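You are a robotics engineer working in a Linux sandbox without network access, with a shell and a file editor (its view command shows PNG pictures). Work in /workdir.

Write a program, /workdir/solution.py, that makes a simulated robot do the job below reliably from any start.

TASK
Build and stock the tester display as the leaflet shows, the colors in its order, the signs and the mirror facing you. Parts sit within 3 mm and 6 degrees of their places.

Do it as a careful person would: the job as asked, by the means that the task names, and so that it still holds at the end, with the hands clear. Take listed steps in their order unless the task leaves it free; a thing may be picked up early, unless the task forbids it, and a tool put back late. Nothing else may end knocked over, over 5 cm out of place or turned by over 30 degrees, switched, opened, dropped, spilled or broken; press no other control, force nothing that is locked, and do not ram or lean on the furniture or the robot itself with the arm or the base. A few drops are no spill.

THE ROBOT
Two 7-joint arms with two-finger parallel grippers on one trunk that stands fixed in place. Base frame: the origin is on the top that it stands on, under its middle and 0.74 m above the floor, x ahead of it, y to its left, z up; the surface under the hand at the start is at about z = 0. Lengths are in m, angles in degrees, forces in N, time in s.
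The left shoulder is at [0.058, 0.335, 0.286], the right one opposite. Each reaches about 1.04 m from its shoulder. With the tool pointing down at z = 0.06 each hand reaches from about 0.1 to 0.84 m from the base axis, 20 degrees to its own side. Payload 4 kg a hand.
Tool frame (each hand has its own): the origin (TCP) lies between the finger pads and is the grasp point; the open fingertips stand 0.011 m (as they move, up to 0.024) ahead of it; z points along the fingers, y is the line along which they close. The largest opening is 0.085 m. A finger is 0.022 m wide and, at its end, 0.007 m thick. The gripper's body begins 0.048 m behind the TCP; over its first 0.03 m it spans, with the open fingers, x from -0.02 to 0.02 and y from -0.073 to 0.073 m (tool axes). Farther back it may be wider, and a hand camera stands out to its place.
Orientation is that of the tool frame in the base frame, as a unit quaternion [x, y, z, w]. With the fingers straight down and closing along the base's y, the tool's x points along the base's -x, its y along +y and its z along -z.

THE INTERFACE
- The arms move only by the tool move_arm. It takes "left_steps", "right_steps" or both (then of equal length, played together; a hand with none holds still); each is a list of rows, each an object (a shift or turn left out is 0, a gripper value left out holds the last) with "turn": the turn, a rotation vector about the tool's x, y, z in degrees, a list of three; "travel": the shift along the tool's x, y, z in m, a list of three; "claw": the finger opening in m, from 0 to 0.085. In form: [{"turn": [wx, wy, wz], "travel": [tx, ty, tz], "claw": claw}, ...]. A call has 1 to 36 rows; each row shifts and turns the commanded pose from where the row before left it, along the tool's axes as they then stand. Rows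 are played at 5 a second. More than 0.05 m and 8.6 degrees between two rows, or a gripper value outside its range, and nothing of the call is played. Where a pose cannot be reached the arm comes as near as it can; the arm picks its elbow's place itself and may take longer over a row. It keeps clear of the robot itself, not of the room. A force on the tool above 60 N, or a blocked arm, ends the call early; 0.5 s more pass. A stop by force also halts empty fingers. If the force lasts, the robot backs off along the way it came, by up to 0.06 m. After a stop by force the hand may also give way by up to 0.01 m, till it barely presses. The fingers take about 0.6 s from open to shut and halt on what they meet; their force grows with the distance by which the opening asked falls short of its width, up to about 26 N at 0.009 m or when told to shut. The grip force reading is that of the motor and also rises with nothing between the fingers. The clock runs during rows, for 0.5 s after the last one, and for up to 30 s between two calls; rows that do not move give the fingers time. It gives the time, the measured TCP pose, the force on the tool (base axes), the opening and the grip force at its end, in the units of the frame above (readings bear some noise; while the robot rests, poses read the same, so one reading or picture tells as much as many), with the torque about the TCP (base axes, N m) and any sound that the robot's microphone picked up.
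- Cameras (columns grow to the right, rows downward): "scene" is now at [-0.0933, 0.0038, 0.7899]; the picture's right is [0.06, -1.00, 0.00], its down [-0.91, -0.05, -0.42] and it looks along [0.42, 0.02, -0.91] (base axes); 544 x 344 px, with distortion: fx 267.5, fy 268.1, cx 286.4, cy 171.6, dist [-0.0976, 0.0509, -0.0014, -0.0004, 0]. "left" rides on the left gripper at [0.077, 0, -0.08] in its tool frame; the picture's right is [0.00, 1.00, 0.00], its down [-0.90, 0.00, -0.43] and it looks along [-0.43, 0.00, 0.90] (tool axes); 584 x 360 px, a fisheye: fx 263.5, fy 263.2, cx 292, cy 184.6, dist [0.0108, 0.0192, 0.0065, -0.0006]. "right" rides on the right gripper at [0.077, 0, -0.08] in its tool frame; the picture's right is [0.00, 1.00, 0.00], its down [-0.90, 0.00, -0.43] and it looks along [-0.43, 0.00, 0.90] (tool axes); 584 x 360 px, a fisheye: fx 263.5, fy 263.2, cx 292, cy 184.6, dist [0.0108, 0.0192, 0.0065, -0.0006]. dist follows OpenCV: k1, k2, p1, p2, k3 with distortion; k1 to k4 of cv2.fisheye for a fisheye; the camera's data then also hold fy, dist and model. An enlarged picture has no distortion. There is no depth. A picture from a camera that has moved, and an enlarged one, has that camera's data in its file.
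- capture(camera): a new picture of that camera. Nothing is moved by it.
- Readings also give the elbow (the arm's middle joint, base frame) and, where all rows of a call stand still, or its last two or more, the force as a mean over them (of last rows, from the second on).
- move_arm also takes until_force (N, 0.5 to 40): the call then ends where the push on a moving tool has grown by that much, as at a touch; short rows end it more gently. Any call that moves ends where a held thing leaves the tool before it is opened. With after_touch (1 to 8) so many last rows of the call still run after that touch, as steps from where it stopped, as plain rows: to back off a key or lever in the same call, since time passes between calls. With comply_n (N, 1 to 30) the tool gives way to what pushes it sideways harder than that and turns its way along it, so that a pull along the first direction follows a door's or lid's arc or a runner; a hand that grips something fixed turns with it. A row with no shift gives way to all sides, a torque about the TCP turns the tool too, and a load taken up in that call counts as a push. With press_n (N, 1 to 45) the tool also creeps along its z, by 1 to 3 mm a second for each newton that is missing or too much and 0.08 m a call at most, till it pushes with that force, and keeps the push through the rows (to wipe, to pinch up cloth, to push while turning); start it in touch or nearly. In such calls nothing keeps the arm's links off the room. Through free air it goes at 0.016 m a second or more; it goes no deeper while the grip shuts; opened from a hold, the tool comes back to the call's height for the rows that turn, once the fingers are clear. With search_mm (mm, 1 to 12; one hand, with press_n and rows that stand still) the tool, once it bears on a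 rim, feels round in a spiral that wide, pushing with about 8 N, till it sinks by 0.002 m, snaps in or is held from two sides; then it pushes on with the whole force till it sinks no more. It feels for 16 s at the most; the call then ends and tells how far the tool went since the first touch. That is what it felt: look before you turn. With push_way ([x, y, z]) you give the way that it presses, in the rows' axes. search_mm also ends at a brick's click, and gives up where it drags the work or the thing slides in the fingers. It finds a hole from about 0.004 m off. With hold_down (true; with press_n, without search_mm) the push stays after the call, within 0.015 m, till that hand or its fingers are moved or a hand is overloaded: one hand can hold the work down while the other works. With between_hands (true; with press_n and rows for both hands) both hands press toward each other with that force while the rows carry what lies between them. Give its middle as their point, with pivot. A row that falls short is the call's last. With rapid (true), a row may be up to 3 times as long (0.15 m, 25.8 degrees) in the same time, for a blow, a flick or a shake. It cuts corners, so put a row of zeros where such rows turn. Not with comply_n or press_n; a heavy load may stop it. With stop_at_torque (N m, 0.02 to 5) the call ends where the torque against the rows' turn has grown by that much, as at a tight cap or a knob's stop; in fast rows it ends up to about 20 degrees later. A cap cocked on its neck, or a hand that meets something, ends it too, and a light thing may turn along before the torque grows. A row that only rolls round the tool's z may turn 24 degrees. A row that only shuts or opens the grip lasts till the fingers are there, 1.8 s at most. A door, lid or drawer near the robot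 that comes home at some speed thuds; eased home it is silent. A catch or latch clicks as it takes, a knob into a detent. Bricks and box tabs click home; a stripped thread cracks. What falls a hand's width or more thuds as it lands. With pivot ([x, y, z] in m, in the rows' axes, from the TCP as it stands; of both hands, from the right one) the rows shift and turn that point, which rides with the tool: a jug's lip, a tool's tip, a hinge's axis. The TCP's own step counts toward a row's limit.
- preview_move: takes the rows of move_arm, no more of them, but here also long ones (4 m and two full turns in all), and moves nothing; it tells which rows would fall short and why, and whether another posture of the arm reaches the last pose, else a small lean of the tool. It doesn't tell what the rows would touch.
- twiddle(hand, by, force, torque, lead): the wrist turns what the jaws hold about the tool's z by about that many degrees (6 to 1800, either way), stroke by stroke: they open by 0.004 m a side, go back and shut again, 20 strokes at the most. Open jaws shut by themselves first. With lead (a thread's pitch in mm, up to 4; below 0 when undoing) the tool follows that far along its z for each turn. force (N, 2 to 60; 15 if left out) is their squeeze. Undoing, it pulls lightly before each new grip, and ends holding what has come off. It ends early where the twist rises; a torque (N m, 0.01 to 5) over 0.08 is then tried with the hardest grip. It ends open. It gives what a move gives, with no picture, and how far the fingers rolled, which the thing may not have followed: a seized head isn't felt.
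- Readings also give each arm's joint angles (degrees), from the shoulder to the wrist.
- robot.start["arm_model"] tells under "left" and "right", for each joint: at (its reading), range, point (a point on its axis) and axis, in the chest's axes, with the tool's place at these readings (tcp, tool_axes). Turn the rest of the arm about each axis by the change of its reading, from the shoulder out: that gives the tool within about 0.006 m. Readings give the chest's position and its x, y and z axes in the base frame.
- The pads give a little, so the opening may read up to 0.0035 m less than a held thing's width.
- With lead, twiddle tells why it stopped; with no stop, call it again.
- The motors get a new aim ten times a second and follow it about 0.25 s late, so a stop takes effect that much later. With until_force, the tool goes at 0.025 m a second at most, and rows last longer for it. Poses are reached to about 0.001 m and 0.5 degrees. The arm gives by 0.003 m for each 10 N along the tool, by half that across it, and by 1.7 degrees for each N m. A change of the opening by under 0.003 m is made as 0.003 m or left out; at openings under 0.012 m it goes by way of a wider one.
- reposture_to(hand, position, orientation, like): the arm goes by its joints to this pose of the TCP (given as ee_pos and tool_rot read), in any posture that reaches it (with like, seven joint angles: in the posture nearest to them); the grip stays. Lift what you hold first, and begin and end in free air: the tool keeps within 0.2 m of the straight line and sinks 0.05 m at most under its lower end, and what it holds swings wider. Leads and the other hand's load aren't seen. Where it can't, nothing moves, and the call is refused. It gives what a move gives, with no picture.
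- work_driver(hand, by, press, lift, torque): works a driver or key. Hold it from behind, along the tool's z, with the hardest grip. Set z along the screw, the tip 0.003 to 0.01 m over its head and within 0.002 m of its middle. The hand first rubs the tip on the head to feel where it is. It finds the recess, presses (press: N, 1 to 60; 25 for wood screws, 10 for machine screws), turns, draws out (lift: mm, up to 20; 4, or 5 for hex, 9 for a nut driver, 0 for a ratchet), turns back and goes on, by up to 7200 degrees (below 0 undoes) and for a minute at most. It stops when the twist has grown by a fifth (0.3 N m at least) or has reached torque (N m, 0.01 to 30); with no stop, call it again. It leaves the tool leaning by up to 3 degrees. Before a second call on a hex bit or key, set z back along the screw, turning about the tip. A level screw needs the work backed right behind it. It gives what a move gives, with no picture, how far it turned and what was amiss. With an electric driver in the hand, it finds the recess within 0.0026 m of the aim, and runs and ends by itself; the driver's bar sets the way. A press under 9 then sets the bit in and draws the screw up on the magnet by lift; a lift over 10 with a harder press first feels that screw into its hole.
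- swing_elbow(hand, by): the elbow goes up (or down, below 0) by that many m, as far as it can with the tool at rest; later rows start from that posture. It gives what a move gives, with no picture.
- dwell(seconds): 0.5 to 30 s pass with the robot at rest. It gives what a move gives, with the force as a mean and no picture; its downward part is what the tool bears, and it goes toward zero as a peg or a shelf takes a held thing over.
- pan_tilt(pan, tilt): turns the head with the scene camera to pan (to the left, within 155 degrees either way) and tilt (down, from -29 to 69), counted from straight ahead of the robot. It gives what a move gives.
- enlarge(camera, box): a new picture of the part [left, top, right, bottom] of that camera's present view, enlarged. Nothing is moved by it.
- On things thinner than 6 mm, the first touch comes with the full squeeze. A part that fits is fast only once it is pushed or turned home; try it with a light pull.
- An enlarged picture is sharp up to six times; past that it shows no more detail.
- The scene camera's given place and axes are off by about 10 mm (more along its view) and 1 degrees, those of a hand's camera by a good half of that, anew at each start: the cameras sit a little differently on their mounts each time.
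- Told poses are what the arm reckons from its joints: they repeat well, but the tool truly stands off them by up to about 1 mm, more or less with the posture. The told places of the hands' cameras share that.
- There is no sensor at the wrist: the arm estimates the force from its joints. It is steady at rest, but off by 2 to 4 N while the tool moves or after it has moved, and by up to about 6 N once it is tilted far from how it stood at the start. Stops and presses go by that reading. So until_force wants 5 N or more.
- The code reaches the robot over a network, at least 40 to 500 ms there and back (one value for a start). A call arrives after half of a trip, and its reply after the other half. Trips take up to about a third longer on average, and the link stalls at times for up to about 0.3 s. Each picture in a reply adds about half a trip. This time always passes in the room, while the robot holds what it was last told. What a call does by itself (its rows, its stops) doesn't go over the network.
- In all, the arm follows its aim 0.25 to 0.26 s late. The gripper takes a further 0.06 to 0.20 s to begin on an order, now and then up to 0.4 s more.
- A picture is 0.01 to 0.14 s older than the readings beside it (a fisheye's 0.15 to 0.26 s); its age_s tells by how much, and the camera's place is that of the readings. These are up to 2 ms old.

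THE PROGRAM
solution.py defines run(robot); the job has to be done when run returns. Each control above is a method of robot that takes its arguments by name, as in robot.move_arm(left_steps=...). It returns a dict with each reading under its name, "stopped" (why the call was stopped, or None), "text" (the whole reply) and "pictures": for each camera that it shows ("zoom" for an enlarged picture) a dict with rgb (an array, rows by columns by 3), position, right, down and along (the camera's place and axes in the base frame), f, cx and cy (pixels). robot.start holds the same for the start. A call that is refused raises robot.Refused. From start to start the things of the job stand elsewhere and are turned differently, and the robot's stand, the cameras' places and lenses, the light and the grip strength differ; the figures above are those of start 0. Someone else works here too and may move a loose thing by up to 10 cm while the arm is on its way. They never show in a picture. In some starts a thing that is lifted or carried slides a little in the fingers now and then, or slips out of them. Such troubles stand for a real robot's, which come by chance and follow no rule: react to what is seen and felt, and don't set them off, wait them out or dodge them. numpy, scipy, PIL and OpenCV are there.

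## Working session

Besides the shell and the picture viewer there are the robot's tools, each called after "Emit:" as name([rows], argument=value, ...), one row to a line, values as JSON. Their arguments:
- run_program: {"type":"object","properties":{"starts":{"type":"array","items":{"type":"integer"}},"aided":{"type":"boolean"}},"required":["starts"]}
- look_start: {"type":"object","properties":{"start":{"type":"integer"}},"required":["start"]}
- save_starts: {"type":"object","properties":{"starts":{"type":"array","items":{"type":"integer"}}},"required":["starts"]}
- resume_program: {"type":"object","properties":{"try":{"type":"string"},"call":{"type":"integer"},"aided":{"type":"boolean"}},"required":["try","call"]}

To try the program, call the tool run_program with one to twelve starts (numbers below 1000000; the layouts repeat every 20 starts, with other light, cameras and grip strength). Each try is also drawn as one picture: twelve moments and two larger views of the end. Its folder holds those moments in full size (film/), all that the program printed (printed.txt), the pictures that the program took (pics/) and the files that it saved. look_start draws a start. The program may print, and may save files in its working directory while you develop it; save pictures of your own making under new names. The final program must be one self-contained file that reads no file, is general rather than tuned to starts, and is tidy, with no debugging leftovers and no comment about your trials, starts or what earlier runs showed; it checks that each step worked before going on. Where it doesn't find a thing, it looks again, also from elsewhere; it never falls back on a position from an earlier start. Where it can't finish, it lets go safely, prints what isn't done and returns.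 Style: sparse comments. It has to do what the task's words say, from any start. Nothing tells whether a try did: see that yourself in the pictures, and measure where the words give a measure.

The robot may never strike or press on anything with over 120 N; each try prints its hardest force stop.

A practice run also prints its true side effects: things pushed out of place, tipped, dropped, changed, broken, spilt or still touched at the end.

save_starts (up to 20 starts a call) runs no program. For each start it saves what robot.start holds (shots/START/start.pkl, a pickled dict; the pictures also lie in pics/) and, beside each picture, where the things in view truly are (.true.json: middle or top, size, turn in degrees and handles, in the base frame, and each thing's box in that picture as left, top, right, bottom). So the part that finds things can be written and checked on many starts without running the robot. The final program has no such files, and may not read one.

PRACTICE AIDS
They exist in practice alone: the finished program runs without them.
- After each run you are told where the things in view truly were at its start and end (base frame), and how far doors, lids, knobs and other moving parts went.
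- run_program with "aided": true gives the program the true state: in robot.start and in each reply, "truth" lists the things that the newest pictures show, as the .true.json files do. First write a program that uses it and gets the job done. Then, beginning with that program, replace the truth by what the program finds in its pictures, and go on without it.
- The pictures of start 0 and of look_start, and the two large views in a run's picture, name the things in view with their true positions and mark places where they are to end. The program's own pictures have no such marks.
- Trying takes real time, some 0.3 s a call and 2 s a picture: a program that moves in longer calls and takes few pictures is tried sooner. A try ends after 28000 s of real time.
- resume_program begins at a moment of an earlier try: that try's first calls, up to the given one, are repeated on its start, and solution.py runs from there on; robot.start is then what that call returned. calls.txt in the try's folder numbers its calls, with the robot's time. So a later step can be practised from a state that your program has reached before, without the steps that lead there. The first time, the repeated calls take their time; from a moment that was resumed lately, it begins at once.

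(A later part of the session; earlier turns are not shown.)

```bash
cd /workdir && cat src/b_parts.py
```

```text
# ---------------------------------------------------------------- colours

def bright(rgb):
    return rgb.mean(2)


def dark(rgb):
    return -16 * np.sqrt(rgb.mean(2) + 4)


def warm(rgb):
    return rgb[..., 0] - rgb[..., 2]


def magenta(rgb):
    return rgb[..., 0] / 2 + rgb[..., 2] / 2 - rgb[..., 1]


def palest(rgb):
    return rgb.min(2)


def tint(hue):
    """A cue that is high on this hue and low on grey and on wood."""
    def way(h):
        return unit(np.cos((h - np.array([0, 120, 240])) * DEG))
    weights = unit(way(hue) - 0.6 * max(0, way(hue) @ way(WOOD_HUE)) * way(WOOD_HUE))
    return lambda rgb: rgb @ weights


def hsv(rgb):
    return cv2.cvtColor(np.float32(rgb) / 255, cv2.COLOR_RGB2HSV)


def hue_gap(a, b):
    return np.abs((np.subtract(a, b) + 180) % 360 - 180)


def coloured(hue, leeway, least, most=1.0):
    def mask(rgb):
        h, s, v = np.moveaxis(hsv(cv2.blur(rgb, (3, 3))), -1, 0)
        return (hue_gap(h, hue) < leeway) & (s > least) & (s <= most) & (v > 0.1)
    return mask


def whitish(rgb):
    _, s, v = np.moveaxis(hsv(cv2.blur(rgb, (3, 3))), -1, 0)
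    return (s < 0.15) & (v > 0.6 * np.percentile(v, 90))


def blackish(rgb):
    v = cv2.blur(rgb, (3, 3)).max(2)
    return v < 0.45 * np.percentile(v, 95)


def white_balance(rgb):
    pixels = rgb.reshape(-1, 3).astype(float) + 1
    pixels = pixels[(np.ptp(pixels, axis=1) < 0.3 * pixels.max(1)) & (pixels.max(1) < 250)]
    grey = np.median(pixels[pixels.sum(1) >= np.percentile(pixels.sum(1), 60)], 0)
    return grey.mean() / grey


# ---------------------------------------------------------------- the kit
# Each part's frame has its origin under its middle and, in the display, the plinth's axes:
# x to the back, y to the left, z up. Shapes are in mm.

WOOD_HUE, PANEL_HUE = 35, 328
TRAY_FLOOR = 4 * MM
TESTER_WELLS = (74, 38, -38, -74)
POT_WELLS = (60, 0, -60)
STEP_X, SIDE_Y = 29, 105


def fingertip(opening):
    """How far the fingertips stand ahead of the TCP."""
    swing = np.arcsin(opening / 0.1143 - 0.103)
    return 0.024 + 0.05715 * (np.cos(swing) - np.cos(0.103))


class Part:
    """A part, its seat in the plinth's frame, and where it was last seen."""

    hand = 'right'                  # the hand that is tried first
    stands_on = ('plinth',)
    play = 0.5 * MM                 # clearance on each side in its seat
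    sunk = 0.0                      # how deep it stands in its holder on the tray
    headings = range(-30, 31, 3)    # how it may be turned as it waits
    spins = (0,)                    # turns about its z that leave it the same
    wobble = (0.3, 0.3, 1.5)        # how far it may be off its expected turn, in degrees
    slack = (4, 0.3, 4, 0.3, 4, 0.3)   # how it may lie in the fingers, in mm and degrees
    yaws, rolls = (0, 180), (0,)    # ways to take it; at yaw 0 the fingers close along y
    tips = (0, 10, -10, 20, -20, 30, -30, 45, -45)
    mask = None                     # its colour
    marks = np.zeros((0, 3))        # points on it that have this colour
    extra = ()                      # further shapes that mark it
    aside = (0, 0)                  # where it is held while the hand looks at its seat
    details = ()                    # spots on it that need a closer look

    def __init__(self, name, x, y, z):
        self.name = name
        self.seat = shift(x * MM, y * MM, z * MM)
        self.pose = None
        self.fitted = False
        self.barred = []            # places of the wrist from which it could not be taken

    @property
    def shapes(self):
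        return (self.shape, *self.extra)

    @property
    def showing(self):
        """The shapes that show while it stands in a holder, the most telling one first."""
        return (self.shape.above(self.sunk), *self.extra)

    def grips(self):
        """Poses of a hand on the part, each with how awkward it is. The pads bear at touch,
        and their tips reach past it; a positive tip leans the hand away from its camera."""
        back = fingertip(self.width) - self.past
        for (rank, yaw), roll, tip in itertools.product(enumerate(self.yaws), self.rolls, self.tips):
            pose = frame(self.touch) @ turn(Z, yaw) @ turn(X, roll) @ turn(Y, 180 + tip) @ shift(z=-back)
            yield rank + abs(roll) / 10 + max(tip / 10, -tip / 7), pose


class Plinth(Part):
    wobble = (0.1, 0.1, 0.5)
    shape = Shape(warm, 4 * MM).box(-80, 80, -130, 130, 0, 22).box(60, 78, -91, 91, 10, 48)
    slots = (Shape(bright).box(60, 78, -91, 91, 10, 47.5, drawn=False)
             .rim(rectangle(-40.5, 40.5, SIDE_Y - 3.5, SIDE_Y + 3.5), 22)
             .rim(rectangle(-40.5, 40.5, -SIDE_Y - 3.5, -SIDE_Y + 3.5), 22)
             .rim(rectangle(-70.4, -65.6, -35.5, 35.5), 22)
             .rim(rectangle(66.5, 71.5, -80.3, 80.3), 48))
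    shapes = (slots,)
    mask = staticmethod(coloured(WOOD_HUE, 12, 0.22, 0.65))
    marks = np.array([(x, y, 22) for x in (-50, 0, 40) for y in (-80, 0, 80)]) * MM


class Side(Part):
    hand = 'left'
    sunk = 15 * MM
    width, room, depth = 55 * MM, 14 * MM, 14 * MM
    touch, past, yaws = (28.5 * MM, 0, 60 * MM), 10 * MM, (90, -90)
    slack = (3, 0.4, 3, 0.3, 3, 1)
    feet = np.array([(-40, 0, 0), (40, 0, 0)]) * MM
    mask = staticmethod(coloured(PANEL_HUE, 16, 0.3, 0.75))
    marks = np.array([(15, 0, 40), (45, 0, 40), (28, 0, 65), (-29, 0, 30), (-48, 0, 25)]) * MM
    shape = (Shape(magenta, 1.5 * MM)
             .box(-56, 4, -3, 3, 14, 32, rounding=0.4).box(1, 56, -3, 3, 14, 72, rounding=0.4)
             .box(-40, -18, -3, 3, 27, 44, rounding=1).box(18, 40, -3, 3, 67, 84, rounding=1)
             .box(-40, 40, -3, 3, 0, 17, rounding=0.5))


class Tier(Part):
    hand = 'left'
    stands_on = ('left side', 'right side')
    headings = range(-120, -59, 2)
    spins = (0, 180)
    play = 0.8 * MM
    width, room, depth = 52 * MM, 14 * MM, 12 * MM
    touch, past, yaws = (0, 0, 10 * MM), 7 * MM, (90, -90)
    slack = (4, 0.5, 3, 0.7, 4, 0.3)
    feet = np.array([(0, -SIDE_Y, 0), (0, SIDE_Y, 0)]) * MM
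    mask = staticmethod(whitish)
    marks = np.array([(x, y, 16) for x in (-21, 21) for y in (-92, -30, 30, 92)]) * MM

    def __init__(self, name, x, z, wells):
        super().__init__(name, x, 0, z)
        self.shape = Shape(bright, 1.5 * MM).box(-26, 26, -118, 118, 0, 15.9, drawn=False)
        self.shape.rim(rectangle(-25.9, 25.9, -117.9, 117.9), 16, hole=False)
        for outline in [rectangle(-11.8, 11.8, y - 3.8, y + 3.8) for y in (-SIDE_Y, SIDE_Y)] + wells:
            self.shape.rim(outline, 16)


class Mirror(Part):
    stands_on = ('tester tier',)
    sunk = 22 * MM
    width, room, depth = 48 * MM, 20 * MM, 12 * MM
    touch, past = (0, 0, 54 * MM), 15 * MM
    yaws, rolls, tips = (0,), (0, 15, -15, 25, -25, 35, -35), (0, 10, -10)
    slack = (3, 0.4, 3, 4, 4, 3)
    feet = np.array([(0, -5, 0), (0, 5, 0)]) * MM
    face = shift(z=54 * MM) @ turn(Y, -90)
    shape = (Shape(dark, 1 * MM).prism(circle(24), -4, 4, face, rounding=0.3)
             .box(-5, 5, -5, 5, 0, 32, rounding=0.3))
    extra = (Shape(dark, 1 * MM).rim(circle(23.9), 4, False, face).rim(circle(21.55), 4, True, face),)


class Round(Part):
    headings = (0,)
    spins = tuple(range(0, 360, 15))
    wobble = (0.3, 0.3, 0.01)
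    feet = np.zeros((1, 3))

    def paint(self, hue):
        self.hue, self.mask = hue, coloured(hue, 12, 0.45)
        self.outline = circle(self.width / 2 / MM, sides=64)
        self.shape = Shape(tint(hue), 1 * MM).prism(self.outline, 0, self.height, rounding=self.rounding)


class Tester(Round):
    stands_on = ('tester tier',)
    sunk = 16 * MM
    width, room, depth = 20 * MM, 18 * MM, 12 * MM
    touch, past, yaws = (0, 0, 66 * MM), 14 * MM, (-90, 90, 0, 180)
    height, rounding = 78, 1.2
    slack = (4, 0.3, 4, 0.4, 4, 0.01)
    marks = np.array([(0, 0, 62), (0, 0, 69), (0, 0, 76)]) * MM

    def paint(self, hue):
        super().paint(hue)
        self.shape.band(self.outline, 52, 55.9)


class Pot(Round):
    stands_on = ('pot tier',)
    play = 0.6 * MM
    width, room, depth = 40 * MM, 22 * MM, 12 * MM
    touch, past = (0, 0, 25 * MM), 8 * MM
    height, rounding = 32, 1.6
    slack = (4, 0.3, 4, 0.7, 4, 0.01)
    marks = np.c_[circle(15.5, sides=6), np.full(6, 32)] * MM
    extra = (Shape(palest, 1 * MM).rim(circle(11), 32, hole=False),)


class SmallSign(Part):
    sunk = 12 * MM
    width, room, depth = 70 * MM, 14 * MM, 14 * MM
    touch, past, yaws = (-3 * MM, 0, 32 * MM), 10 * MM, (0,)
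    slack = (3, 0.4, 3, 1, 4, 3)
    feet = np.array([(0, -35, 0), (0, 35, 0)]) * MM
    shape = Shape(dark, 1.5 * MM).box(-1.9, 1.9, -34.6, 34.6, 0.2, 41.8, rounding=0.4)
    face = frame((-2 * MM, 0, 0), np.c_[-Y, Z, -X])
    letter_t = np.array([(-27.2, 33.85), (-27.2, 32.25), (-24.05, 32.25), (-24.05, 23.85),
                         (-22, 23.85), (-22, 32.25), (-18.8, 32.25), (-18.8, 33.85)])
    letter_e = np.array([(18.2, 33.85), (18.2, 23.85), (26.2, 23.85), (26.2, 25.45), (20.3, 25.45),
                         (20.3, 28.1), (25.5, 28.1), (25.5, 29.75), (20.3, 29.75), (20.3, 32.25),
                         (25.9, 32.25), (25.9, 33.85)])
    extra = (Shape(bright, 0.7 * MM).box(-1.9, 2, -35, 35, 0, 42, drawn=False)
             .rim(letter_t, 0, False, face).rim(letter_e, 0, False, face),)

    @property
    def showing(self):
        return super().showing[::-1]


class Header(Part):
    sunk = 48 * MM
    width, room, depth = 4 * MM, 20 * MM, 40 * MM
    touch, past, yaws = (0, 20 * MM, 190 * MM), 18 * MM, (-90,)
    tips = (-10, 0, 10)
    wobble = (0.2, 0.2, 1.5)
    slack = (4, 0.4, 4, 0.3, 4, 0.3)
    aside = (18 * MM, 0)
    details = (corners((0, 60, 0), (0, 90, 80)) * MM,)
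    feet = np.array([(0, -80, 0), (0, 80, 0)]) * MM
    mask = staticmethod(coloured(PANEL_HUE, 22, 0.15))
    marks = np.array([(0, y, z) for y in (-60, 0, 60) for z in (65, 95)]) * MM
    shape = Shape(magenta, 3 * MM).box(-2, 2, -80, 80, 0, 210, rounding=0.4)


def kit():
    """The parts in the leaflet's order."""
    tester_wells = [circle(10.55, 0, y) for y in TESTER_WELLS] + [rectangle(-5.5, 5.5, -5.5, 5.5)]
    return [Side('left side', 0, SIDE_Y, 8), Side('right side', 0, -SIDE_Y, 8),
            Tier('pot tier', -STEP_X, 40, [circle(20.6, 0, y) for y in POT_WELLS]),
            Tier('tester tier', STEP_X, 80, tester_wells),
            Mirror('mirror', STEP_X, 0, 84),
            *[Tester(f'tester {i + 1}', STEP_X, y, 84) for i, y in enumerate(TESTER_WELLS)][::-1],
            *[Pot(f'pot {i + 1}', -STEP_X, y, 44) for i, y in enumerate(POT_WELLS)],
            SmallSign('small sign', -68, 0, 8), Header('header sign', 69, 0, 8)]
```

```bash
cd /workdir && cat src/c_arm.py src/c_look.py
```

```text
# ---------------------------------------------------------------- the robot

class Trouble(Exception):
    """A step didn't work."""


class Dropped(Trouble):
    """What was held has left the fingers."""


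@functools.lru_cache(maxsize=None)
def gripper(opening_mm):
    half, tip = opening_mm / 2, fingertip(opening_mm * MM) / MM
    hand = Shape()
    for inner, outer, depth, z0, z1 in ((half, half + 8, 11.5, tip - 38, tip),
                                        (half + 6, half + 14, 11.5, tip - 38, tip - 10),
                                        (half + 2, half + 32, 19, -48, tip - 38)):
        hand.box(-depth, depth, inner, outer, z0, z1, drawn=False)
        hand.box(-depth, depth, -outer, -inner, z0, z1, drawn=False)
    span = 64 + opening_mm * 9 / 85
    return hand.box(-20, 20, -span, span, -90, -48, drawn=False)


WRIST = (Shape().box(-38, 38, -42, 42, -150, -78, drawn=False)
         .box(-46, 46, -46, 46, -350, -140, drawn=False)
         .box(0, 100, -22, 22, -125, -66, drawn=False)
         .box(0, 85, -50, 50, -200, -140, drawn=False))
BODY = (Shape().box(-55, 55, -55, 55, 0, 80, drawn=False).box(-100, 75, -30, 30, 70, 100, drawn=False)
        .box(-100, 15, -30, 30, 100, 450, drawn=False)
        .box(10, 106, 287, 383, 0, 200, drawn=False).box(10, 106, -383, -287, 0, 200, drawn=False)
        .box(-40, 155, 240, 430, 200, 450, drawn=False).box(-40, 155, -430, -240, 200, 450, drawn=False))
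SHOULDER = np.array([0.058, 0.335, 0.286])
UPPER_ARM, FOREARM, WRIST_BACK = 0.421, 0.314, 0.31
ELBOW_OUT = 30 * DEG
JOINT_LIMITS = np.array([168, 120, 168, 142, 168, 112, 168])
AIM_STEP = np.r_[[1 * MM] * 3, [0.5 * DEG] * 3]   # the arm's aim moves by whole such steps


def wrist_of(tool):
    return tool[:3, 3] - WRIST_BACK * tool[:3, 2]


def between(start, end, share):
    twist = Rotation.from_matrix(start[:3, :3].T @ end[:3, :3]).as_rotvec()
    return frame(start[:3, 3] + share * (end[:3, 3] - start[:3, 3]),
                 start[:3, :3] @ Rotation.from_rotvec(share * twist).as_matrix())


def trace(poses, pace, twist=8.0):
    """Poses along straight lines through the given ones, pace and twist apart at most."""
    path = [poses[0]]
    for start, end in zip(poses, poses[1:]):
        step = offset_of(inv(start) @ end)
        count = int(np.ceil(max(np.linalg.norm(step[:3]) / pace,
                                np.linalg.norm(step[3:]) / DEG / twist, 1e-6)))
        path += [between(start, end, (i + 1) / count) for i in range(count)]
    return path


def as_rows(path):
    steps = [offset_of(inv(a) @ b) for a, b in zip(path, path[1:])]
    return [{'travel': s[:3].tolist(), 'turn': (s[3:] / DEG).tolist()} for s in steps]


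class Link:
    """The robot and its latest readings."""

    def __init__(self, robot):
        self.robot, self.now = robot, dict(robot.start)

    def call(self, control, **arguments):
        try:
            reply = getattr(self.robot, control)(**arguments)
        except self.robot.Refused as refusal:
            raise Trouble(f'{control} was refused: {refusal}') from None
        self.now.update(reply)
        return reply


class Camera:
    def __init__(self, link, name):
        self.link, self.name = link, name
        self.lens = link.robot.start['pictures'][name]
        self.balance = white_balance(self.lens['rgb'])
        self.correction = np.eye(4)

    def told_pose(self):
        return Picture(self.lens).told

    def in_the_way(self, told):
        return []

    def picture(self, data):
        picture = Picture(data, self.correction, self.balance)
        picture.blockers = self.in_the_way(picture.told)
        return picture

    def capture(self):
        return self.picture(self.link.call('capture', camera=self.name)['pictures'][self.name])

    def look(self, points, margin=4 * MM):
        """An enlarged picture of these points."""
        wide = Picture(self.lens)
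        wide.pose = self.told_pose() @ self.correction
        around = (np.asarray(points)[:, None] + margin * np.vstack([np.eye(3), -np.eye(3)]))
        at = wide.pixels(around.reshape(-1, 3))
        size = np.array(wide.rgb.shape[1::-1]) - 1
        low, high = np.clip(at.min(0), 0, size), np.clip(at.max(0), 0, size)
        half = np.maximum((high - low) / 2, size / 12)
        middle = np.clip((low + high) / 2, half, size - half)
        box = np.rint(np.r_[middle - half, middle + half]).astype(int).tolist()
        return self.picture(self.link.call('enlarge', camera=self.name, box=box)['pictures']['zoom'])


class Hand(Camera):
    def __init__(self, link, name):
        super().__init__(link, name)
        self.side = 1 if name == 'left' else -1
        self.mounts = [inv(self.pose) @ Picture(self.lens).told]
        self.held = None        # the part in the fingers
        self.hold = None        # its pose in the tool's frame

    def reading(self, what):
        return np.array(self.link.now[f'{self.name}_{what}'])

    @property
    def pose(self):
        return frame(self.reading('ee_pos'), Rotation.from_quat(self.reading('tool_rot')).as_matrix())

    @property
    def opening(self):
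        return float(np.clip(self.reading('grip_width'), 0, 0.085))

    @property
    def mount(self):
        first = self.mounts[0]
        return first @ nudge(np.median([offset_of(inv(first) @ m) for m in self.mounts], 0))

    def told_pose(self):
        return self.pose @ self.mount

    def picture(self, data):
        self.mounts.append(inv(self.pose) @ Picture(data).told)
        return super().picture(data)

    def tool_at(self, picture):
        return picture.told @ inv(self.mount)

    def in_the_way(self, told):
        return [(gripper(round(self.opening / MM)), told @ inv(self.mount))]

    def posture(self, pose):
        """The joint angles at a pose with the elbow up and somewhat out."""
        x, z, tcp = pose[:3, [0, 2, 3]].T * (1, self.side, 1)
        wrist = tcp - WRIST_BACK * z - SHOULDER
        span, line = np.linalg.norm(wrist), unit(wrist)
        along = np.clip((UPPER_ARM ** 2 - FOREARM ** 2 + span ** 2) / (2 * span * UPPER_ARM), -1, 1)
        up = unit(Z - line[2] * line)
        out = np.cos(ELBOW_OUT) * up + np.sin(ELBOW_OUT) * np.cross(up, line)
        upper = along * line + np.sqrt(1 - along ** 2) * out
        links = np.array([Z, upper, unit(wrist - UPPER_ARM * upper), z])
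        hinges = np.vstack([Y, unit(np.cross(links[:-1], links[1:])), np.cross(x, z)])
        joints = np.zeros(7)
        joints[1::2] = np.arccos(np.clip((links[:-1] * links[1:]).sum(1), -1, 1))
        joints[0::2] = np.arctan2((np.cross(hinges[:-1], hinges[1:]) * links).sum(1),
                                  (hinges[:-1] * hinges[1:]).sum(1))
        return joints * (-1, 1, 1, 1, 1, 1, 1) / DEG

    def strain(self, pose):
        """How near a pose brings the arm to its limits; infinite beyond them."""
        joints = self.posture(pose)
        if (np.abs(joints) > JOINT_LIMITS).any() or joints[3] < 20:
            return np.inf
        return max(0, abs(joints[6]) - 120) / 12 + max(0, 25 - joints[5]) / 10 + max(0, 35 - joints[3]) / 10

    @property
    def awry(self):
        return np.abs(self.reading('joint angles') - self.posture(self.pose)).max() > 40

    def across(self, start, goal):
        """Poses from start to goal that turn the way round which the wrist allows."""
        shares = np.linspace(0, 1, 9)
        short = [between(start, goal, share) for share in shares]
        roll = np.array([self.posture(pose)[6] for pose in short])
        unwind = self.side * (np.unwrap(roll, period=360)[-1] - roll[-1])
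        return [spun(pose, [unwind * share])[0] for pose, share in zip(short, shares)]

    def reaches(self, *poses):
        rows = as_rows(trace([self.pose, *poses], 0.3, 60))
        reply = self.link.call('preview_move', **{f'{self.name}_steps': rows})
        if 'fall short' in reply['text']: note('  preview', len(rows), reply['text'])
        return 'fall short' not in reply['text']

    def play(self, rows, **options):
        """Plays rows; gives why they were stopped, if they were."""
        for first in range(0, len(rows), 36):
            reply = self.link.call('move_arm', **{f'{self.name}_steps': rows[first:first + 36]}, **options)
            if self.held and self.opening < self.held.width - 3.5 * MM:
                raise Dropped(f'the {self.held.name} left the fingers')
            if reply['stopped'] or 'leant on' in reply['text']:
                return reply['stopped'] or 'it leant on something'
        return None

    def move(self, *poses, pace=None, claw=None, **options):
        pace = pace or (0.025 if self.held else 0.045)
        rows = as_rows(trace([self.pose, *poses], pace, 6 if self.held else 8)) + [{}, {}]
        if claw is not None:
            rows[0]['claw'] = claw
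        return self.play(rows, **options)

    def go(self, *poses, **options):
        """Moves through free air and makes sure that it arrived."""
        for _ in range(3):
            stopped = self.move(*poses, **options)
            miss = offset_of(inv(self.pose) @ poses[-1])
            off = np.linalg.norm(miss[:3]), np.linalg.norm(miss[3:])
            if stopped or off[0] > 0.01 or off[1] > 3 * DEG:
                break
            if off[0] < 1.8 * MM and off[1] < 1 * DEG:
                return
            poses = poses[-1:]
        raise Trouble(f'the {self.name} hand fell short ({stopped or "out of reach"})')

    def step(self, steps, **options):
        """Moves by whole aim steps along and about the base's axes."""
        delta, pose = np.multiply(steps, AIM_STEP), self.pose
        goal = frame(pose[:3, 3]) @ nudge(delta) @ frame(rotation=pose[:3, :3])
        return self.play(as_rows(trace([pose, goal], 2 * MM, 2)) + [{}], **options)

    def reposture(self, pose):
        self.link.call('reposture_to', hand=self.name, position=pose[:3, 3].tolist(),
                       orientation=Rotation.from_matrix(pose[:3, :3]).as_quat().tolist(),
                       like=self.posture(pose).tolist())

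    def claw(self, opening):
        self.play([{'claw': float(np.clip(opening, 0, 0.085))}, {}, {}])


# ---------------------------------------------------------------- finding things

def spread(*values):
    """Three lengths in mm and three angles in degrees."""
    return np.array(values) * np.r_[[MM] * 3, [DEG] * 3]


def settle_together(picture, members, pivot, sigma, reaches):
    """The move that lays (shape, pose, what may hide it) members on their edges, and the share
    of these that were met. sigma is how far they may be off, in the axes of pivot."""
    to_camera = inv(picture.pose) @ pivot
    terms = [(picture, shape, lambda x, local=inv(pivot) @ pose: to_camera @ nudge(x) @ local, blockers)
             for shape, pose, blockers in members]
    x, share = fit(terms, sigma, reaches)
    return pivot @ nudge(x) @ inv(pivot), share


def settle(picture, shapes, pose, sigma, blockers=(), pivot=None, reaches=(12, 6, 3, 2)):
    """Refines one thing's pose."""
    move, share = settle_together(picture, [(shape, pose, blockers) for shape in shapes],
                                  frame(pose[:3, 3]) if pivot is None else pivot, sigma, reaches)
    return move @ pose, share


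def on_colour(picture, rule, marks, taken=()):
    """A test for sweep: the marks lie on the right colour, and off the things already known."""
    def allowed(pose, offsets):
        good = np.ones(len(offsets), bool)
        if rule is not None:
            at = picture.pixels(carry(pose, marks) + offsets[:, None])
            good = (picture.sample(picture.cue(rule), at, 0) * picture.inside(at)).mean(1) > 0.75
        for shape, place in taken:
            low, high = shape.hull.min(0), shape.hull.max(0)
            local = carry(inv(place), carry(pose, marks.mean(0)) + offsets)
            good &= ~((local > low - 4 * MM) & (local < high + 4 * MM)).all(1)
        return good
    return allowed


def spot(picture, part, around, span, known):
    """Where in the picture the part stands upright, and how well it fits there."""
    shape = part.shape.above(part.sunk)
    marks = part.marks if part.mask else shape.hull.mean(0)[None]
    pose, score = sweep(picture, shape, spun(shift(*around[:2], TRAY_FLOOR), part.headings),
                        patch(span, 2.5 * MM), 2.5 * MM, (), on_colour(picture, part.mask, marks, known))
    if score < 0.25:
        return pose, 0.0, score
    turning = 3 if len(part.headings) > 1 else 0.01
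    return *settle(picture, part.showing, pose, spread(4, 4, 1, 0.2, 0.2, turning), known, reaches=(4, 3, 2)), score


def read_leaflet(picture):
    """The hues of the testers and of the pots, each from left to right, from the view from
    above, and that panel's corners in the picture."""
    h, s, v = np.moveaxis(hsv(cv2.GaussianBlur(picture.rgb, (0, 0), 0.7)), -1, 0)
    paper = cv2.dilate(cv2.blur(v, (5, 5)), np.ones((41, 41)))
    ink = np.uint8((s > 0.25) | (v < 0.6 * paper))
    ink = cv2.morphologyEx(ink, cv2.MORPH_CLOSE, np.ones((3, 3)))
    board = np.float32([(80, 130), (-80, 130), (-80, -130), (80, -130)])
    spots = [circle(4, STEP_X, y, 8) for y in TESTER_WELLS]
    spots += [circle(15, -STEP_X, y, 8) for y in POT_WELLS]
    blanks = np.array([(x, y) for x in (-47, -11, 11, 47) for y in (-90, -30, 30, 90)]
                      + [(-STEP_X, y) for y in POT_WELLS])
    for contour in cv2.findContours(ink, cv2.RETR_LIST, cv2.CHAIN_APPROX_SIMPLE)[0]:
        if cv2.contourArea(contour) < 1500:
            continue
        outline = cv2.convexHull(contour)
        quad = np.float32(cv2.approxPolyDP(outline, 0.03 * cv2.arcLength(outline, True), True))[:, 0]
        if len(quad) != 4:
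            continue
        if cv2.contourArea(quad, True) > 0:
            quad = quad[::-1]
        for first in range(4):
            turned = np.roll(quad, -first, 0)
            mapping = cv2.getPerspectiveTransform(board, turned)

            def colours(points, mapping=mapping):
                at = cv2.perspectiveTransform(np.float32(points)[None], mapping)[0]
                return np.stack([picture.sample(picture.rgb[..., k], at) for k in range(3)], -1)
            dots = hsv(np.array([np.median(colours(points), 0) for points in spots])[None])[0]
            white = hsv(colours(blanks)[None])[0, :, 1] < 0.2
            if dots[:, 1].min() > 0.35 and white.mean() > 0.85:
                return dots[:, 0].tolist(), turned
    return None
```

```bash
cd /workdir && cat src/d_job.py src/z_dev.py
```

```text
# ---------------------------------------------------------------- the job

CRUISE = 0.27
APPROACH = 75 * MM
HOVER = 16 * MM
TOUCH, BUMP = 6.0, 9.0   # N


def viewpoint(hand, target, distance, yaw, tip):
    """A hand's pose from which target lies ahead of the fingers in its picture."""
    pose = turn(Z, yaw) @ turn(Y, tip + 180)
    sight = pose[:3, :3] @ np.array([-np.sin(14 * DEG), 0, np.cos(14 * DEG)])
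    return frame(target - distance * sight - carry(pose, hand.mount[:3, 3])) @ pose


def raised(pose, height):
    return shift(z=max(0.0, height - pose[2, 3])) @ pose


class Job:
    def __init__(self, robot):
        self.link = Link(robot)
        self.scene = Camera(self.link, 'scene')
        self.hands = {name: Hand(self.link, name) for name in ('left', 'right')}
        self.parts = kit()
        self.plinth = Plinth('plinth', 0, 0, 0)

    def things(self, *without):
        """All that has a known place, as shapes with their poses."""
        return [(part.shape, part.pose) for part in (self.plinth, *self.parts)
                if part.pose is not None and part not in without]

    # ---- getting about

    def room(self, tool, opening, things, load=None):
        """The least gap between a hand, with its load, and the things."""
        fingers = gripper(round(opening / MM))
        gap = carry(tool, np.vstack([fingers.hull, WRIST.hull]))[:, 2].min()
        for shape, pose in [*things, (BODY, np.eye(4))]:
            points = carry(inv(tool) @ pose, shape.skin)
            points = points[np.hypot(points[:, 0], points[:, 1]) < 0.2]
            gap = min(gap, fingers.gap_to(points), WRIST.gap_to(points))
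            if load:
                gap = min(gap, load[0].gap_to(carry(inv(load[1]), points)))
        return gap

    def way(self, hand, start, goal, part=None, hold=None):
        """Up, across and down, as low as the things allow."""
        things, load, height = self.things(part), None, CRUISE
        opening = part.width if part else 0.085
        if part:
            load = part.shape, hold
            height = 0.05 + max(pose[2, 3] - carry(pose @ hold, part.shape.hull)[:, 2].min()
                                for pose in (start, goal))
        while True:
            across = hand.across(raised(start, height), raised(goal, height))
            if height > 0.4 or all((pose[2, 3] >= CRUISE or hand.posture(pose)[3] < JOINT_LIMITS[3])
                                   and self.room(pose, opening, things, load) > 14 * MM
                                   for pose in trace(across, 0.02, 10)):
                return [*across, goal]
            height += 0.015

    def travel(self, hand, goal, claw=None):
        path = self.way(hand, hand.pose, goal, hand.held, hand.hold)
        if (hand.awry and not hand.held) or not hand.reaches(*path):
            note('  reposture', hand.name, hand.reading('joint angles'), show(goal))
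            height = path[0][2, 3] + 0.04
            hand.go(raised(hand.pose, height))
            hand.reposture(raised(goal, height))
            path = [goal]
        hand.go(*path, claw=claw)

    def rest_pose(self, hand):
        return shift(0.36, 0.45 * hand.side, 0.32) @ turn(Z, 60 * hand.side) @ turn(Y, 180)

    def park(self, hand):
        if np.linalg.norm(hand.pose[:3, 3] - self.rest_pose(hand)[:3, 3]) > 0.02:
            self.travel(hand, self.rest_pose(hand))

    def clear_for(self, hand):
        for other in self.hands.values():
            if other is not hand:
                self.park(other)

    # ---- first looks

    def find_plinth(self):
        picture = self.scene.capture()
        pose, score = sweep(picture, Plinth.shape, spun(shift(0.35), range(-45, 46, 3)), patch(0.35, 6 * MM), 6 * MM,
                            allowed=on_colour(picture, Plinth.mask, Plinth.marks))
        note('plinth', score, show(pose))
        self.plinth.pose = pose

    def sight_slots(self, camera, span):
        """A picture of the plinth and its pose as that picture alone shows it."""
        picture = camera.look(carry(self.plinth.pose, Plinth.shape.hull), span)
        pose, _ = sweep(picture, Plinth.slots, spun(self.plinth.pose, np.arange(-6, 6.1, 1)), patch(span, 2 * MM), 2 * MM)
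        return picture, *settle(picture, [Plinth.slots], pose, spread(10, 10, 10, 2, 2, 2), reaches=(12, 8, 5, 3, 2))

    def calibrate(self, hand):
        """Finds how the hand's camera sits on its mount, from several views of the plinth."""
        pictures, seen = [], []
        for yaw, tip in ((0, 15), (0, -15), (80, -15), (40, 15)):
            self.travel(hand, viewpoint(hand, self.plinth.pose[:3, 3], 0.37, yaw * hand.side, tip))
            picture, pose, share = self.sight_slots(hand, 0.02 if pictures else 0.04)
            note(hand.name, 'view', share)
            pictures.append(picture)
            seen.append(inv(picture.pose) @ pose)
            self.plinth.pose = shift(*pose[:2, 3]) @ turn(Z, heading(pose))
        sigma = np.r_[spread(8, 8, 8, 1, 1, 1), spread(30, 30, 1, 0.05, 0.05, 5)]

        def posed(picture, x):
            return inv(picture.told @ nudge(x[:6])) @ self.plinth.pose @ nudge(x[6:])

        def misses(x):
            return np.concatenate([(carry(posed(p, x), Plinth.shape.hull) - carry(s, Plinth.shape.hull)).ravel() / MM
                                   for p, s in zip(pictures, seen)] + [x / sigma])
        first = least_squares(misses, np.zeros(12), x_scale=sigma).x
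        wobble = spread(0.25, 0.25, 0.25, 0.03, 0.03, 0.03)
        terms = [(p, Plinth.slots, lambda x, p=p, i=i: nudge(x[12 + 6 * i:18 + 6 * i]) @ posed(p, first + x[:12]), ())
                 for i, p in enumerate(pictures)]
        sigma[8] *= 0.3
        x, shares = fit(terms, np.r_[sigma, np.tile(wobble, len(pictures))], (6, 3, 2))
        x = first + x[:12]
        hand.correction = nudge(x[:6])
        self.plinth.pose = level(self.plinth.pose @ nudge(x[6:]))
        note(hand.name, shares, show(hand.correction), show(self.plinth.pose))

    def calibrate_scene(self):
        picture, pose, share = self.sight_slots(self.scene, 0.03)
        self.scene.correction = inv(picture.told) @ self.plinth.pose @ inv(pose) @ picture.pose
        note('scene', share, show(self.scene.correction))

    def read_order(self):
        for y in (0.22, 0.0, 0.44, -0.22):
            region = carry(self.plinth.pose @ shift(0.25, y), corners((-0.1, -0.25, 0), (0.1, 0.25, 0.15)))
            found = read_leaflet(self.scene.look(region, 0))
            if found:
                break
        else:
            raise Trouble('the leaflet could not be read')
        rounds = sorted((p for p in self.parts if isinstance(p, Round)),
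                        key=lambda p: (-p.seat[0, 3], -p.seat[1, 3]))
        for part, hue in zip(rounds, found[0]):
            part.paint(hue)
        note('hues', np.round(found[0]))

    def views(self):
        """Pictures of the table, each with the middle of what it shows."""
        x, y = self.plinth.pose[:2, 3]
        self.clear_for(None)
        for around in ((x, y + 0.28), (x, y - 0.29), (0.1, -0.1)):
            region = np.vstack([corners((-0.18, -0.2, 0), (0.18, 0.2, 0.06)), (0.12, 0, 0.22)])
            yield self.scene.look(carry(shift(*around), region), 0), around
        for around in ((0.12, -0.1), (x, y - 0.29), (0.12, 0.15), (x, y + 0.28)):
            hand = self.hands['left' if around[1] > y else 'right']
            self.clear_for(hand)
            self.travel(hand, viewpoint(hand, np.r_[around, 0], 0.45, 0, 25 if around[0] < 0.25 else 5))
            yield hand.look(carry(shift(*around), corners((-0.2, -0.2, 0), (0.2, 0.2, 0))), 0), around

    def survey(self, wanted):
        """Looks over the table till the wanted parts are found."""
        waiting = sorted((p for p in self.parts if not p.fitted), key=lambda p: p.mask is None)
        for picture, around in self.views():
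            for part in list(waiting):
                centre, span = around, 0.2
                if part.mask is None:
                    if self.parts[-1].pose is None:
                        continue
                    centre, span = carry(self.parts[-1].pose, (-0.07, 0, 0)), 0.09
                pose, share, score = spot(picture, part, centre, span, self.things(*waiting))
                if share > 0.55:
                    part.pose = pose
                    waiting.remove(part)
                    note('  found', part.name, round(score, 2), round(share, 2), show(pose))
            if not set(wanted) & set(waiting):
                return

    # ---- handling

    def seat_of(self, part):
        """Where the part belongs, going by the things that carry it."""
        carriers = self.carriers(part)
        if len(carriers) == 1:
            return carriers[0].pose @ inv(carriers[0].seat) @ part.seat
        left, right = (carry(side.pose @ inv(side.seat), (part.seat[0, 3], side.seat[1, 3], part.seat[2, 3]))
                       for side in carriers)
        across = unit(left - right)
        back = unit(np.cross(across, Z))
        return frame((left + right) / 2, np.c_[back, across, np.cross(back, across)])

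    def carriers(self, part):
        return [p for p in (self.plinth, *self.parts) if p.name in part.stands_on]

    def choices(self, part):
        """Hands and grips with room and reach both where the part is and at its seat, the best first."""
        def strain(hand, tool):
            return max(hand.strain(tool), hand.strain(raised(tool, CRUISE)))

        seat, things = self.seat_of(part), self.things(part)
        queue = []
        for awkward, grip in part.grips():
            there = self.room(seat @ grip, part.width + 8 * MM, things)
            for hand in self.hands.values() if there > MM else ():
                cost = awkward + 4 * (hand.name != part.hand) + strain(hand, seat @ grip) + max(0, 4 - there / MM)
                for pose in [part.pose @ turn(Z, spin) for spin in part.spins] if cost < np.inf else ():
                    twist = abs((heading(pose @ grip) - heading(seat @ grip) + 180) % 360 - 180)
                    total = cost + strain(hand, pose @ grip) + twist / 200
                    if total < np.inf:
                        queue.append((total, len(queue), False, hand, pose, grip))
        heapq.heapify(queue)
        while queue:
            cost, index, checked, hand, pose, grip = heapq.heappop(queue)
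            if any(np.linalg.norm(wrist_of(pose @ grip) - point) < 0.04 for point in part.barred):
                continue
            if checked:
                yield hand, pose, grip
                continue
            here = min(self.room(pose @ grip @ shift(z=-back), part.width + part.room, things)
                       for back in (0, APPROACH))
            if here > 2 * MM:
                heapq.heappush(queue, (cost + max(0, 7 - here / MM), index, True, hand, pose, grip))

    def choose(self, part):
        """Brings a hand over the part, for the best grip that the arm can play through."""
        seat = self.seat_of(part)
        hover = seat @ shift(z=part.depth + HOVER)
        for hand, pose, grip in itertools.islice(self.choices(part), 6):
            tool = pose @ grip
            near, lifted = tool @ shift(z=-APPROACH), shift(z=part.sunk + 0.02) @ tool
            note('  grip', hand.name, 'yaw', round(heading(tool) % 360 - 180), round(heading(hover @ grip) % 360 - 180), 'lean', round(180 - lean(tool)), hand.posture(tool).round(), hand.posture(seat @ grip).round())
            self.clear_for(hand)
            self.travel(hand, raised(near, CRUISE), claw=min(part.width + part.room, 0.085))
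            if hand.awry:
                hand.reposture(hand.pose)
            if hand.reaches(near, tool, *self.way(hand, lifted, hover @ grip, part, inv(grip)), seat @ grip):
                part.pose = pose
                return hand, grip
            part.barred.append(wrist_of(tool))
        raise Trouble(f'the {part.name} is out of reach')

    def check_on(self, hand, part, span):
        """Looks at a waiting part again and makes sure that it is still about there."""
        picture = hand.look(carry(part.pose, part.shape.hull), span + 3 * MM)
        others = self.things(part)
        turns = (0,) if isinstance(part, Round) else np.arange(-4, 4.1, 1)
        pose, score = sweep(picture, part.showing[0], spun(part.pose, turns), patch(span, MM), MM, others, crop=True)
        pose, share = settle(picture, part.showing, pose,
                             spread(2, 2, 0.7, *part.wobble), others, reaches=(8, 4, 3, 2))
        note('  look', round(score, 2), round(share, 2), show(pose))
        if share < 0.45:
            raise Trouble(f'the {part.name} is not where it was')
        part.pose = pose

    def pick(self, hand, part, grip):
        self.check_on(hand, part, 15 * MM)
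        if hand.pose[2, 3] - part.pose[2, 3] > part.touch[2] + APPROACH + 0.04:
            hand.go(part.pose @ grip @ shift(z=-APPROACH), until_force=BUMP)
            self.check_on(hand, part, 8 * MM)
        hand.go(part.pose @ grip @ shift(z=-0.03), until_force=BUMP)
        self.check_on(hand, part, 4 * MM)
        hand.go(part.pose @ grip, pace=5 * MM, until_force=BUMP)
        hand.claw(0)
        note('  width', hand.opening / MM, hand.reading('joint angles'))
        if not -3.5 * MM < hand.opening - part.width < 3 * MM:
            hand.claw(part.width + part.room)
            raise Trouble(f'the fingers missed the {part.name}')
        hold = inv(hand.pose) @ part.pose
        hand.held, hand.hold, part.pose = part, hold, None
        hand.go(shift(z=part.sunk + 0.02) @ hand.pose, pace=8 * MM)
        self.gauge(hand)

    def gauge(self, hand):
        """Measures how the part lies in the fingers."""
        part = hand.held
        for points in (part.shape.hull, *part.details):
            picture = hand.look(carry(hand.pose @ hand.hold, points))
            tool = hand.tool_at(picture)
            pose, share = settle(picture, part.shapes, tool @ hand.hold, spread(*part.slack), pivot=tool)
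            note('  hold', round(share, 2), show(inv(tool) @ pose @ inv(hand.hold)))
            hand.hold = inv(tool) @ pose

    def sight(self, hand, part):
        """Measures the display from over the held part's seat."""
        built = [self.plinth] + [p for p in self.parts if p.fitted]
        carriers = self.carriers(part)
        seat = self.seat_of(part)
        picture = hand.look(carry(seat, corners((-0.07, -0.11, part.depth), (0.07, 0.11, part.depth))))
        load = [(part.shape, hand.tool_at(picture) @ hand.hold)]
        members = [(shape, p.pose, self.things(p) + load)
                   for p in (carriers if len(carriers) == 1 else built) for shape in p.shapes]
        move, share = settle_together(picture, members, seat, spread(2, 2, 0.7, 0.2, 0.2, 0.5), (12, 8, 4, 2))
        note('  sight', round(share, 2), show(inv(seat) @ move @ seat))
        for p in built:
            p.pose = move @ p.pose

    def line_up(self, hand, goal):
        """Brings the part's feet over the goal as closely as the aim's steps allow."""
        part = hand.held
        steps = np.array(list(itertools.product(*[range(-n, n + 1) for n in (3, 3, 2, 2, 2, 1)])))
        turns = Rotation.from_rotvec(steps[:, 3:] * AIM_STEP[3:]).as_matrix()
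        for attempt in range(6):
            tool = hand.pose
            held = tool @ hand.hold
            feet = (carry(held, part.feet) - tool[:3, 3]) @ turns.transpose(0, 2, 1)
            feet = carry(inv(goal), feet + (tool[:3, 3] + steps[:, :3] * MM)[:, None]) - part.feet
            miss = np.abs(feet[..., :2]).max((1, 2))
            slant = np.linalg.norm(np.cross(turns @ held[:3, 2], goal[:3, 2]), axis=1)
            cost = miss + 0.6 * slant * part.depth + 0.1 * np.abs(feet[..., 2]).max(1)
            cost += 0.02 * MM * np.count_nonzero(steps, axis=1)
            best = cost.argmin()
            note('  line', show(inv(goal) @ held), steps[best], round(miss[best] / MM, 2))
            now = len(steps) // 2
            if best == now or cost[now] < part.play * (0.6 + 0.08 * attempt):
                break
            hand.step(steps[best])

    def insert(self, hand, part):
        self.travel(hand, self.seat_of(part) @ shift(*part.aside, part.depth + HOVER) @ inv(hand.hold))
        for attempt in range(4):
            self.gauge(hand)
            self.sight(hand, part)
            seat = self.seat_of(part)
            above = seat @ shift(z=part.depth + 2.5 * MM)
            hand.go(above @ inv(hand.hold), pace=5 * MM, until_force=TOUCH)
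            self.line_up(hand, above)
            stopped = hand.move(shift(z=-(part.depth + 7 * MM)) @ hand.pose, pace=MM, until_force=TOUCH)
            left = (inv(seat) @ hand.pose @ hand.hold)[2, 3]
            note('  down', bool(stopped), show(inv(seat) @ hand.pose @ hand.hold), hand.reading('contact_force'))
            if left < part.depth - 4 * MM:
                break
            hand.move(shift(z=HOVER) @ hand.pose, seat @ shift(*part.aside, part.depth + HOVER) @ inv(hand.hold), pace=4 * MM)
        else:
            raise Trouble(f'the {part.name} would not go in')
        part.pose, hand.held = hand.pose @ hand.hold, None
        hand.claw(part.width + 8 * MM)
        hand.move(hand.pose @ shift(z=-0.05), pace=0.01)
        picture = hand.look(carry(part.pose, part.shape.hull))
        pose, share = settle(picture, part.shapes, part.pose, spread(1, 1, 2, *part.wobble), self.things(part))
        note('  seated', round(share, 2), show(inv(seat) @ pose))
        part.pose, part.fitted = pose, True

    def prepare(self):
        for hand in self.hands.values():
            x, y, _ = hand.pose[:3, 3]
            hand.move(frame((min(x, 0.4), y, 0.32), hand.pose[:3, :3]))
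        for hand in self.hands.values():
            hand.reposture(self.rest_pose(hand))
        self.find_plinth()
        for hand in self.hands.values():
            self.calibrate(hand)
            self.park(hand)
        self.calibrate_scene()
        self.read_order()
        self.survey(self.parts)

    def install(self, part):
        for attempt in range(4):
            try:
                if attempt:
                    self.survey([part])
                hand, grip = self.choose(part)
                self.pick(hand, part, grip)
                self.insert(hand, part)
                return True
            except Dropped:
                note('DROPPED')
                hand.held = None
                hand.capture()
                self.scene.capture()
                self.clear_for(None)
                for picture, _ in itertools.islice(self.views(), 3):
                    pass
                self.scene.look(carry(self.plinth.pose, Plinth.shape.hull), 0.08)
                return False
            except Trouble as trouble:
                note('TROUBLE', trouble)
                if any(h.held for h in self.hands.values()):
                    return False
        return True

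    def build(self):
        for part in self.parts:
            if not part.fitted and not self.install(part):
                return
        self.clear_for(None)

    def run(self):
        self.prepare()
        self.build()


def run(robot):
    Job(robot).run()


import pickle as _pickle
np.set_printoptions(precision=2, suppress=True, linewidth=200)
note = print
def show(pose):
    return offset_of(pose) / spread(1, 1, 1, 1, 1, 1)
class _Spy:
    def __init__(s, robot):
        s._r, s.start, s.Refused, s.log = robot, robot.start, robot.Refused, [('start', {}, robot.start)]
    def __getattr__(s, name):
        def f(**k):
            r = getattr(s._r, name)(**k)
            s.log.append((name, k, r))
            for p in r.get('pictures', {}).values(): p['call'] = len(s.log) - 1
            if r.get('stopped'): print('   [%d] stopped:' % (len(s.log) - 1), r['stopped'][:70])
            if 'leant' in r['text']: print('   [%d] LEANT' % (len(s.log) - 1))
            snd = [l for l in r['text'].split('\n') if 'sound' in l or 'heard' in l or 'microphone' in l]
            if snd: print('   [%d]' % (len(s.log) - 1), snd)
            return r
        return f
_fits = []
_settle = settle_together
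def settle_together(p, members, pivot, sigma, reaches):
    got = _settle(p, members, pivot, sigma, reaches)
    marks = []
    for shape, pose, blockers in members:
        seen = inv(p.pose) @ got[0] @ pose
        pts, found, normals, strength = p.find_edges(shape, seen, 3, blockers)
        at = p.image_of(carry(seen, pts))
        marks.append(np.c_[at, ((at - found) * normals).sum(1), strength])
    _fits.append(dict(call=p.data.get('call'), marks=np.vstack(marks), before=members[0][1], after=got[0] @ members[0][1], share=got[1],
                      correction=inv(p.told) @ p.pose, tool=[b[1] for b in p.blockers]))
    return got
_states = {}
def _state(job):
    cams = [job.scene, *job.hands.values()]
    return dict(parts=[{k: copy.deepcopy(v) for k, v in vars(p).items() if k not in ('shape', 'mask', 'outline')} for p in (job.plinth, *job.parts)],
                cams=[dict(correction=c.correction, balance=c.balance, mounts=getattr(c, 'mounts', [])[-9:],
                           lens={**c.lens, 'rgb': c.lens['rgb'].shape}) for c in cams],
                held=[(job.parts.index(h.held) if h.held else None, h.hold) for h in job.hands.values()])
def _restore(spy, st):
    spy.start = dict(st['now'], **spy.start)
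    spy.start['pictures'] = {n: {**c['lens'], 'rgb': np.full(c['lens']['rgb'], 99, np.uint8)} for n, c in zip(('scene', 'left', 'right'), st['cams'])}
    job = Job(spy)
    for p, d in zip((job.plinth, *job.parts), st['parts']):
        vars(p).update(d)
        if 'hue' in d: p.paint(d['hue'])
    for c, d in zip([job.scene, *job.hands.values()], st['cams']):
        c.correction, c.balance, c.mounts = d['correction'], d['balance'], d['mounts']
    for h, (i, hold) in zip(job.hands.values(), st['held']):
        h.held, h.hold = (None if i is None else job.parts[i]), hold
    return job
def _marked(name):
    inner = getattr(Job, name)
    def outer(job, *a):
        n = len(job.link.robot.log) - 1
        _states[n + _BASE[0]] = dict(_state(job), now={k: v for k, v in job.link.now.items() if k not in ('pictures', 'truth')})
        print('==' if name == 'install' else '  --', name, [x.name for x in a if hasattr(x, 'name')], 'after call', n + _BASE[0], 'log', n, 'wall %d cpu %d sim %d' % (_time.time() - _T0, _time.process_time(), job.link.now['time']))
        return inner(job, *a)
    setattr(Job, name, outer)
import time as _time
_T0, _BASE = _time.time(), [0]
for _n in ('install', 'insert'): _marked(_n)
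_run = run
def run(robot):
    spy = _Spy(robot)
    try:
        if 'RESUME' in globals():
            _BASE[0] = RESUME[1]
            job = _restore(spy, _pickle.load(open('/workdir/runs/%s/states.pkl' % RESUME[0], 'rb'))[RESUME[1]])
            resumed(job) if 'resumed' in globals() else job.build()
        else:
            _run(spy)
    finally:
        print('END wall %d cpu %d' % (_time.time() - _T0, _time.process_time()))
        _pickle.dump(spy.log, open('log.pkl', 'wb'))
        _pickle.dump(_fits, open('fits.pkl', 'wb'))
        _pickle.dump(_states, open('states.pkl', 'wb'))
```

```bash
cd /workdir && ls runs | tail -8 && grep -E "down|seated|==" runs/013_start0/printed.txt | head -70; cat tmp/ed.py
```

```text
009_start0
010_start0
011_start0
011_start15
012_start15
013_start0
013_start15
014_start15
  down True [-0.07  0.18  0.88  0.2   0.05  0.05] [-0.4  0.7  1.5]
  seated 0.99 [-0.2  -0.18  0.3   0.18  0.03  0.19]
  down True [-0.09 -0.35  0.76  0.    0.53  0.12] [ 0.1 -0.1  2.2]
  seated 0.98 [ 0.04 -0.29 -0.18  0.1   0.05  0.11]
  down True [-0.03  0.27  0.45  0.04  1.44 -0.01] [-1.   2.  -1.4]
  seated 1.0 [-0.14 -0.07 -0.39 -0.09  1.17  0.05]
  down True [ 0.17 -0.33 -0.18 -0.13  0.37 -0.07] [ 0.   1.2 -1. ]
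  seated 1.0 [ 0.19 -0.76 -0.32 -0.14  0.22 -0.09]
  down True [ 0.1   0.4  -0.02 -0.31 -0.23  0.  ] [0.1 1.1 2.2]
  seated 0.73 [-0.05 -0.25  0.54 -0.66 -0.08 -0.03]
  down True [ 0.11  0.72  1.77  0.2  -0.22  0.05] [-0.5  0.1  1.5]
  seated 0.64 [ 0.33  1.3   1.09  0.19 -0.07  0.05]
  down True [ 0.41  0.74  1.52  0.47  0.09 -0.14] [-0.3  0.   0.9]
  seated 0.74 [ 0.47  1.44  0.93  0.52 -0.11 -0.14]
  down True [0.26 0.69 1.55 0.21 0.02 0.15] [0.  0.8 0.5]
  seated 0.77 [ 0.38  1.23  1.28  0.27 -0.03  0.15]
  down True [ 0.24  1.08  1.57  0.26  0.13 -0.33] [0.6 0.5 2.3]
  seated 0.68 [ 0.09  1.39  1.29  0.35 -0.09 -0.33]
  down True [ 0.39  0.29  0.85 -0.03 -0.03 -0.02] [0.4 0.8 2.1]
  seated 0.75 [ 0.06  0.19  0.77 -0.03 -0.17 -0.02]
  down True [-0.22  0.33  0.5   0.35 -0.01  0.14] [-0.2  0.5  0.8]
  seated 0.77 [-0.46 -0.06  0.56  0.31 -0.21  0.14]
  down True [ 0.05  0.03  0.23  0.25 -0.28  0.23] [-0.7  0.2  2.7]
  seated 0.79 [-0.49 -0.41  0.37  0.21 -0.43  0.23]
  down True [ 0.55  0.35 13.26  0.03 -0.13  0.22] [0.2 0.1 1.9]
  down True [0.34 0.15 0.47 0.09 0.01 0.1 ] [ 0.7 -0.1  2.3]
  seated 0.98 [-0.01 -0.01  0.57  0.13  0.02  0.06]
  down True [ 0.21  0.07 35.89  0.06 -0.5  -0.1 ] [ 0.  -0.2  0.5]
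  seated 0.6 [ 0.84  0.18 36.16  0.01  0.11  0.22]
def sub(path, old, new, count=1):
    s=open(path).read()
    assert old in s, (path, old)
    open(path,'w').write(s.replace(old,new,count))
def cut(path, a, b, new):
    s=open(path).read()
    i=s.index(a); k=s.index(b,i) if b else len(s)
    open(path,'w').write(s[:i]+new+s[k:])
A,B,C,L,J,D=[f'/workdir/src/{n}.py' for n in ('a_geom','b_parts','c_arm','c_look','d_job','z_dev')]
```

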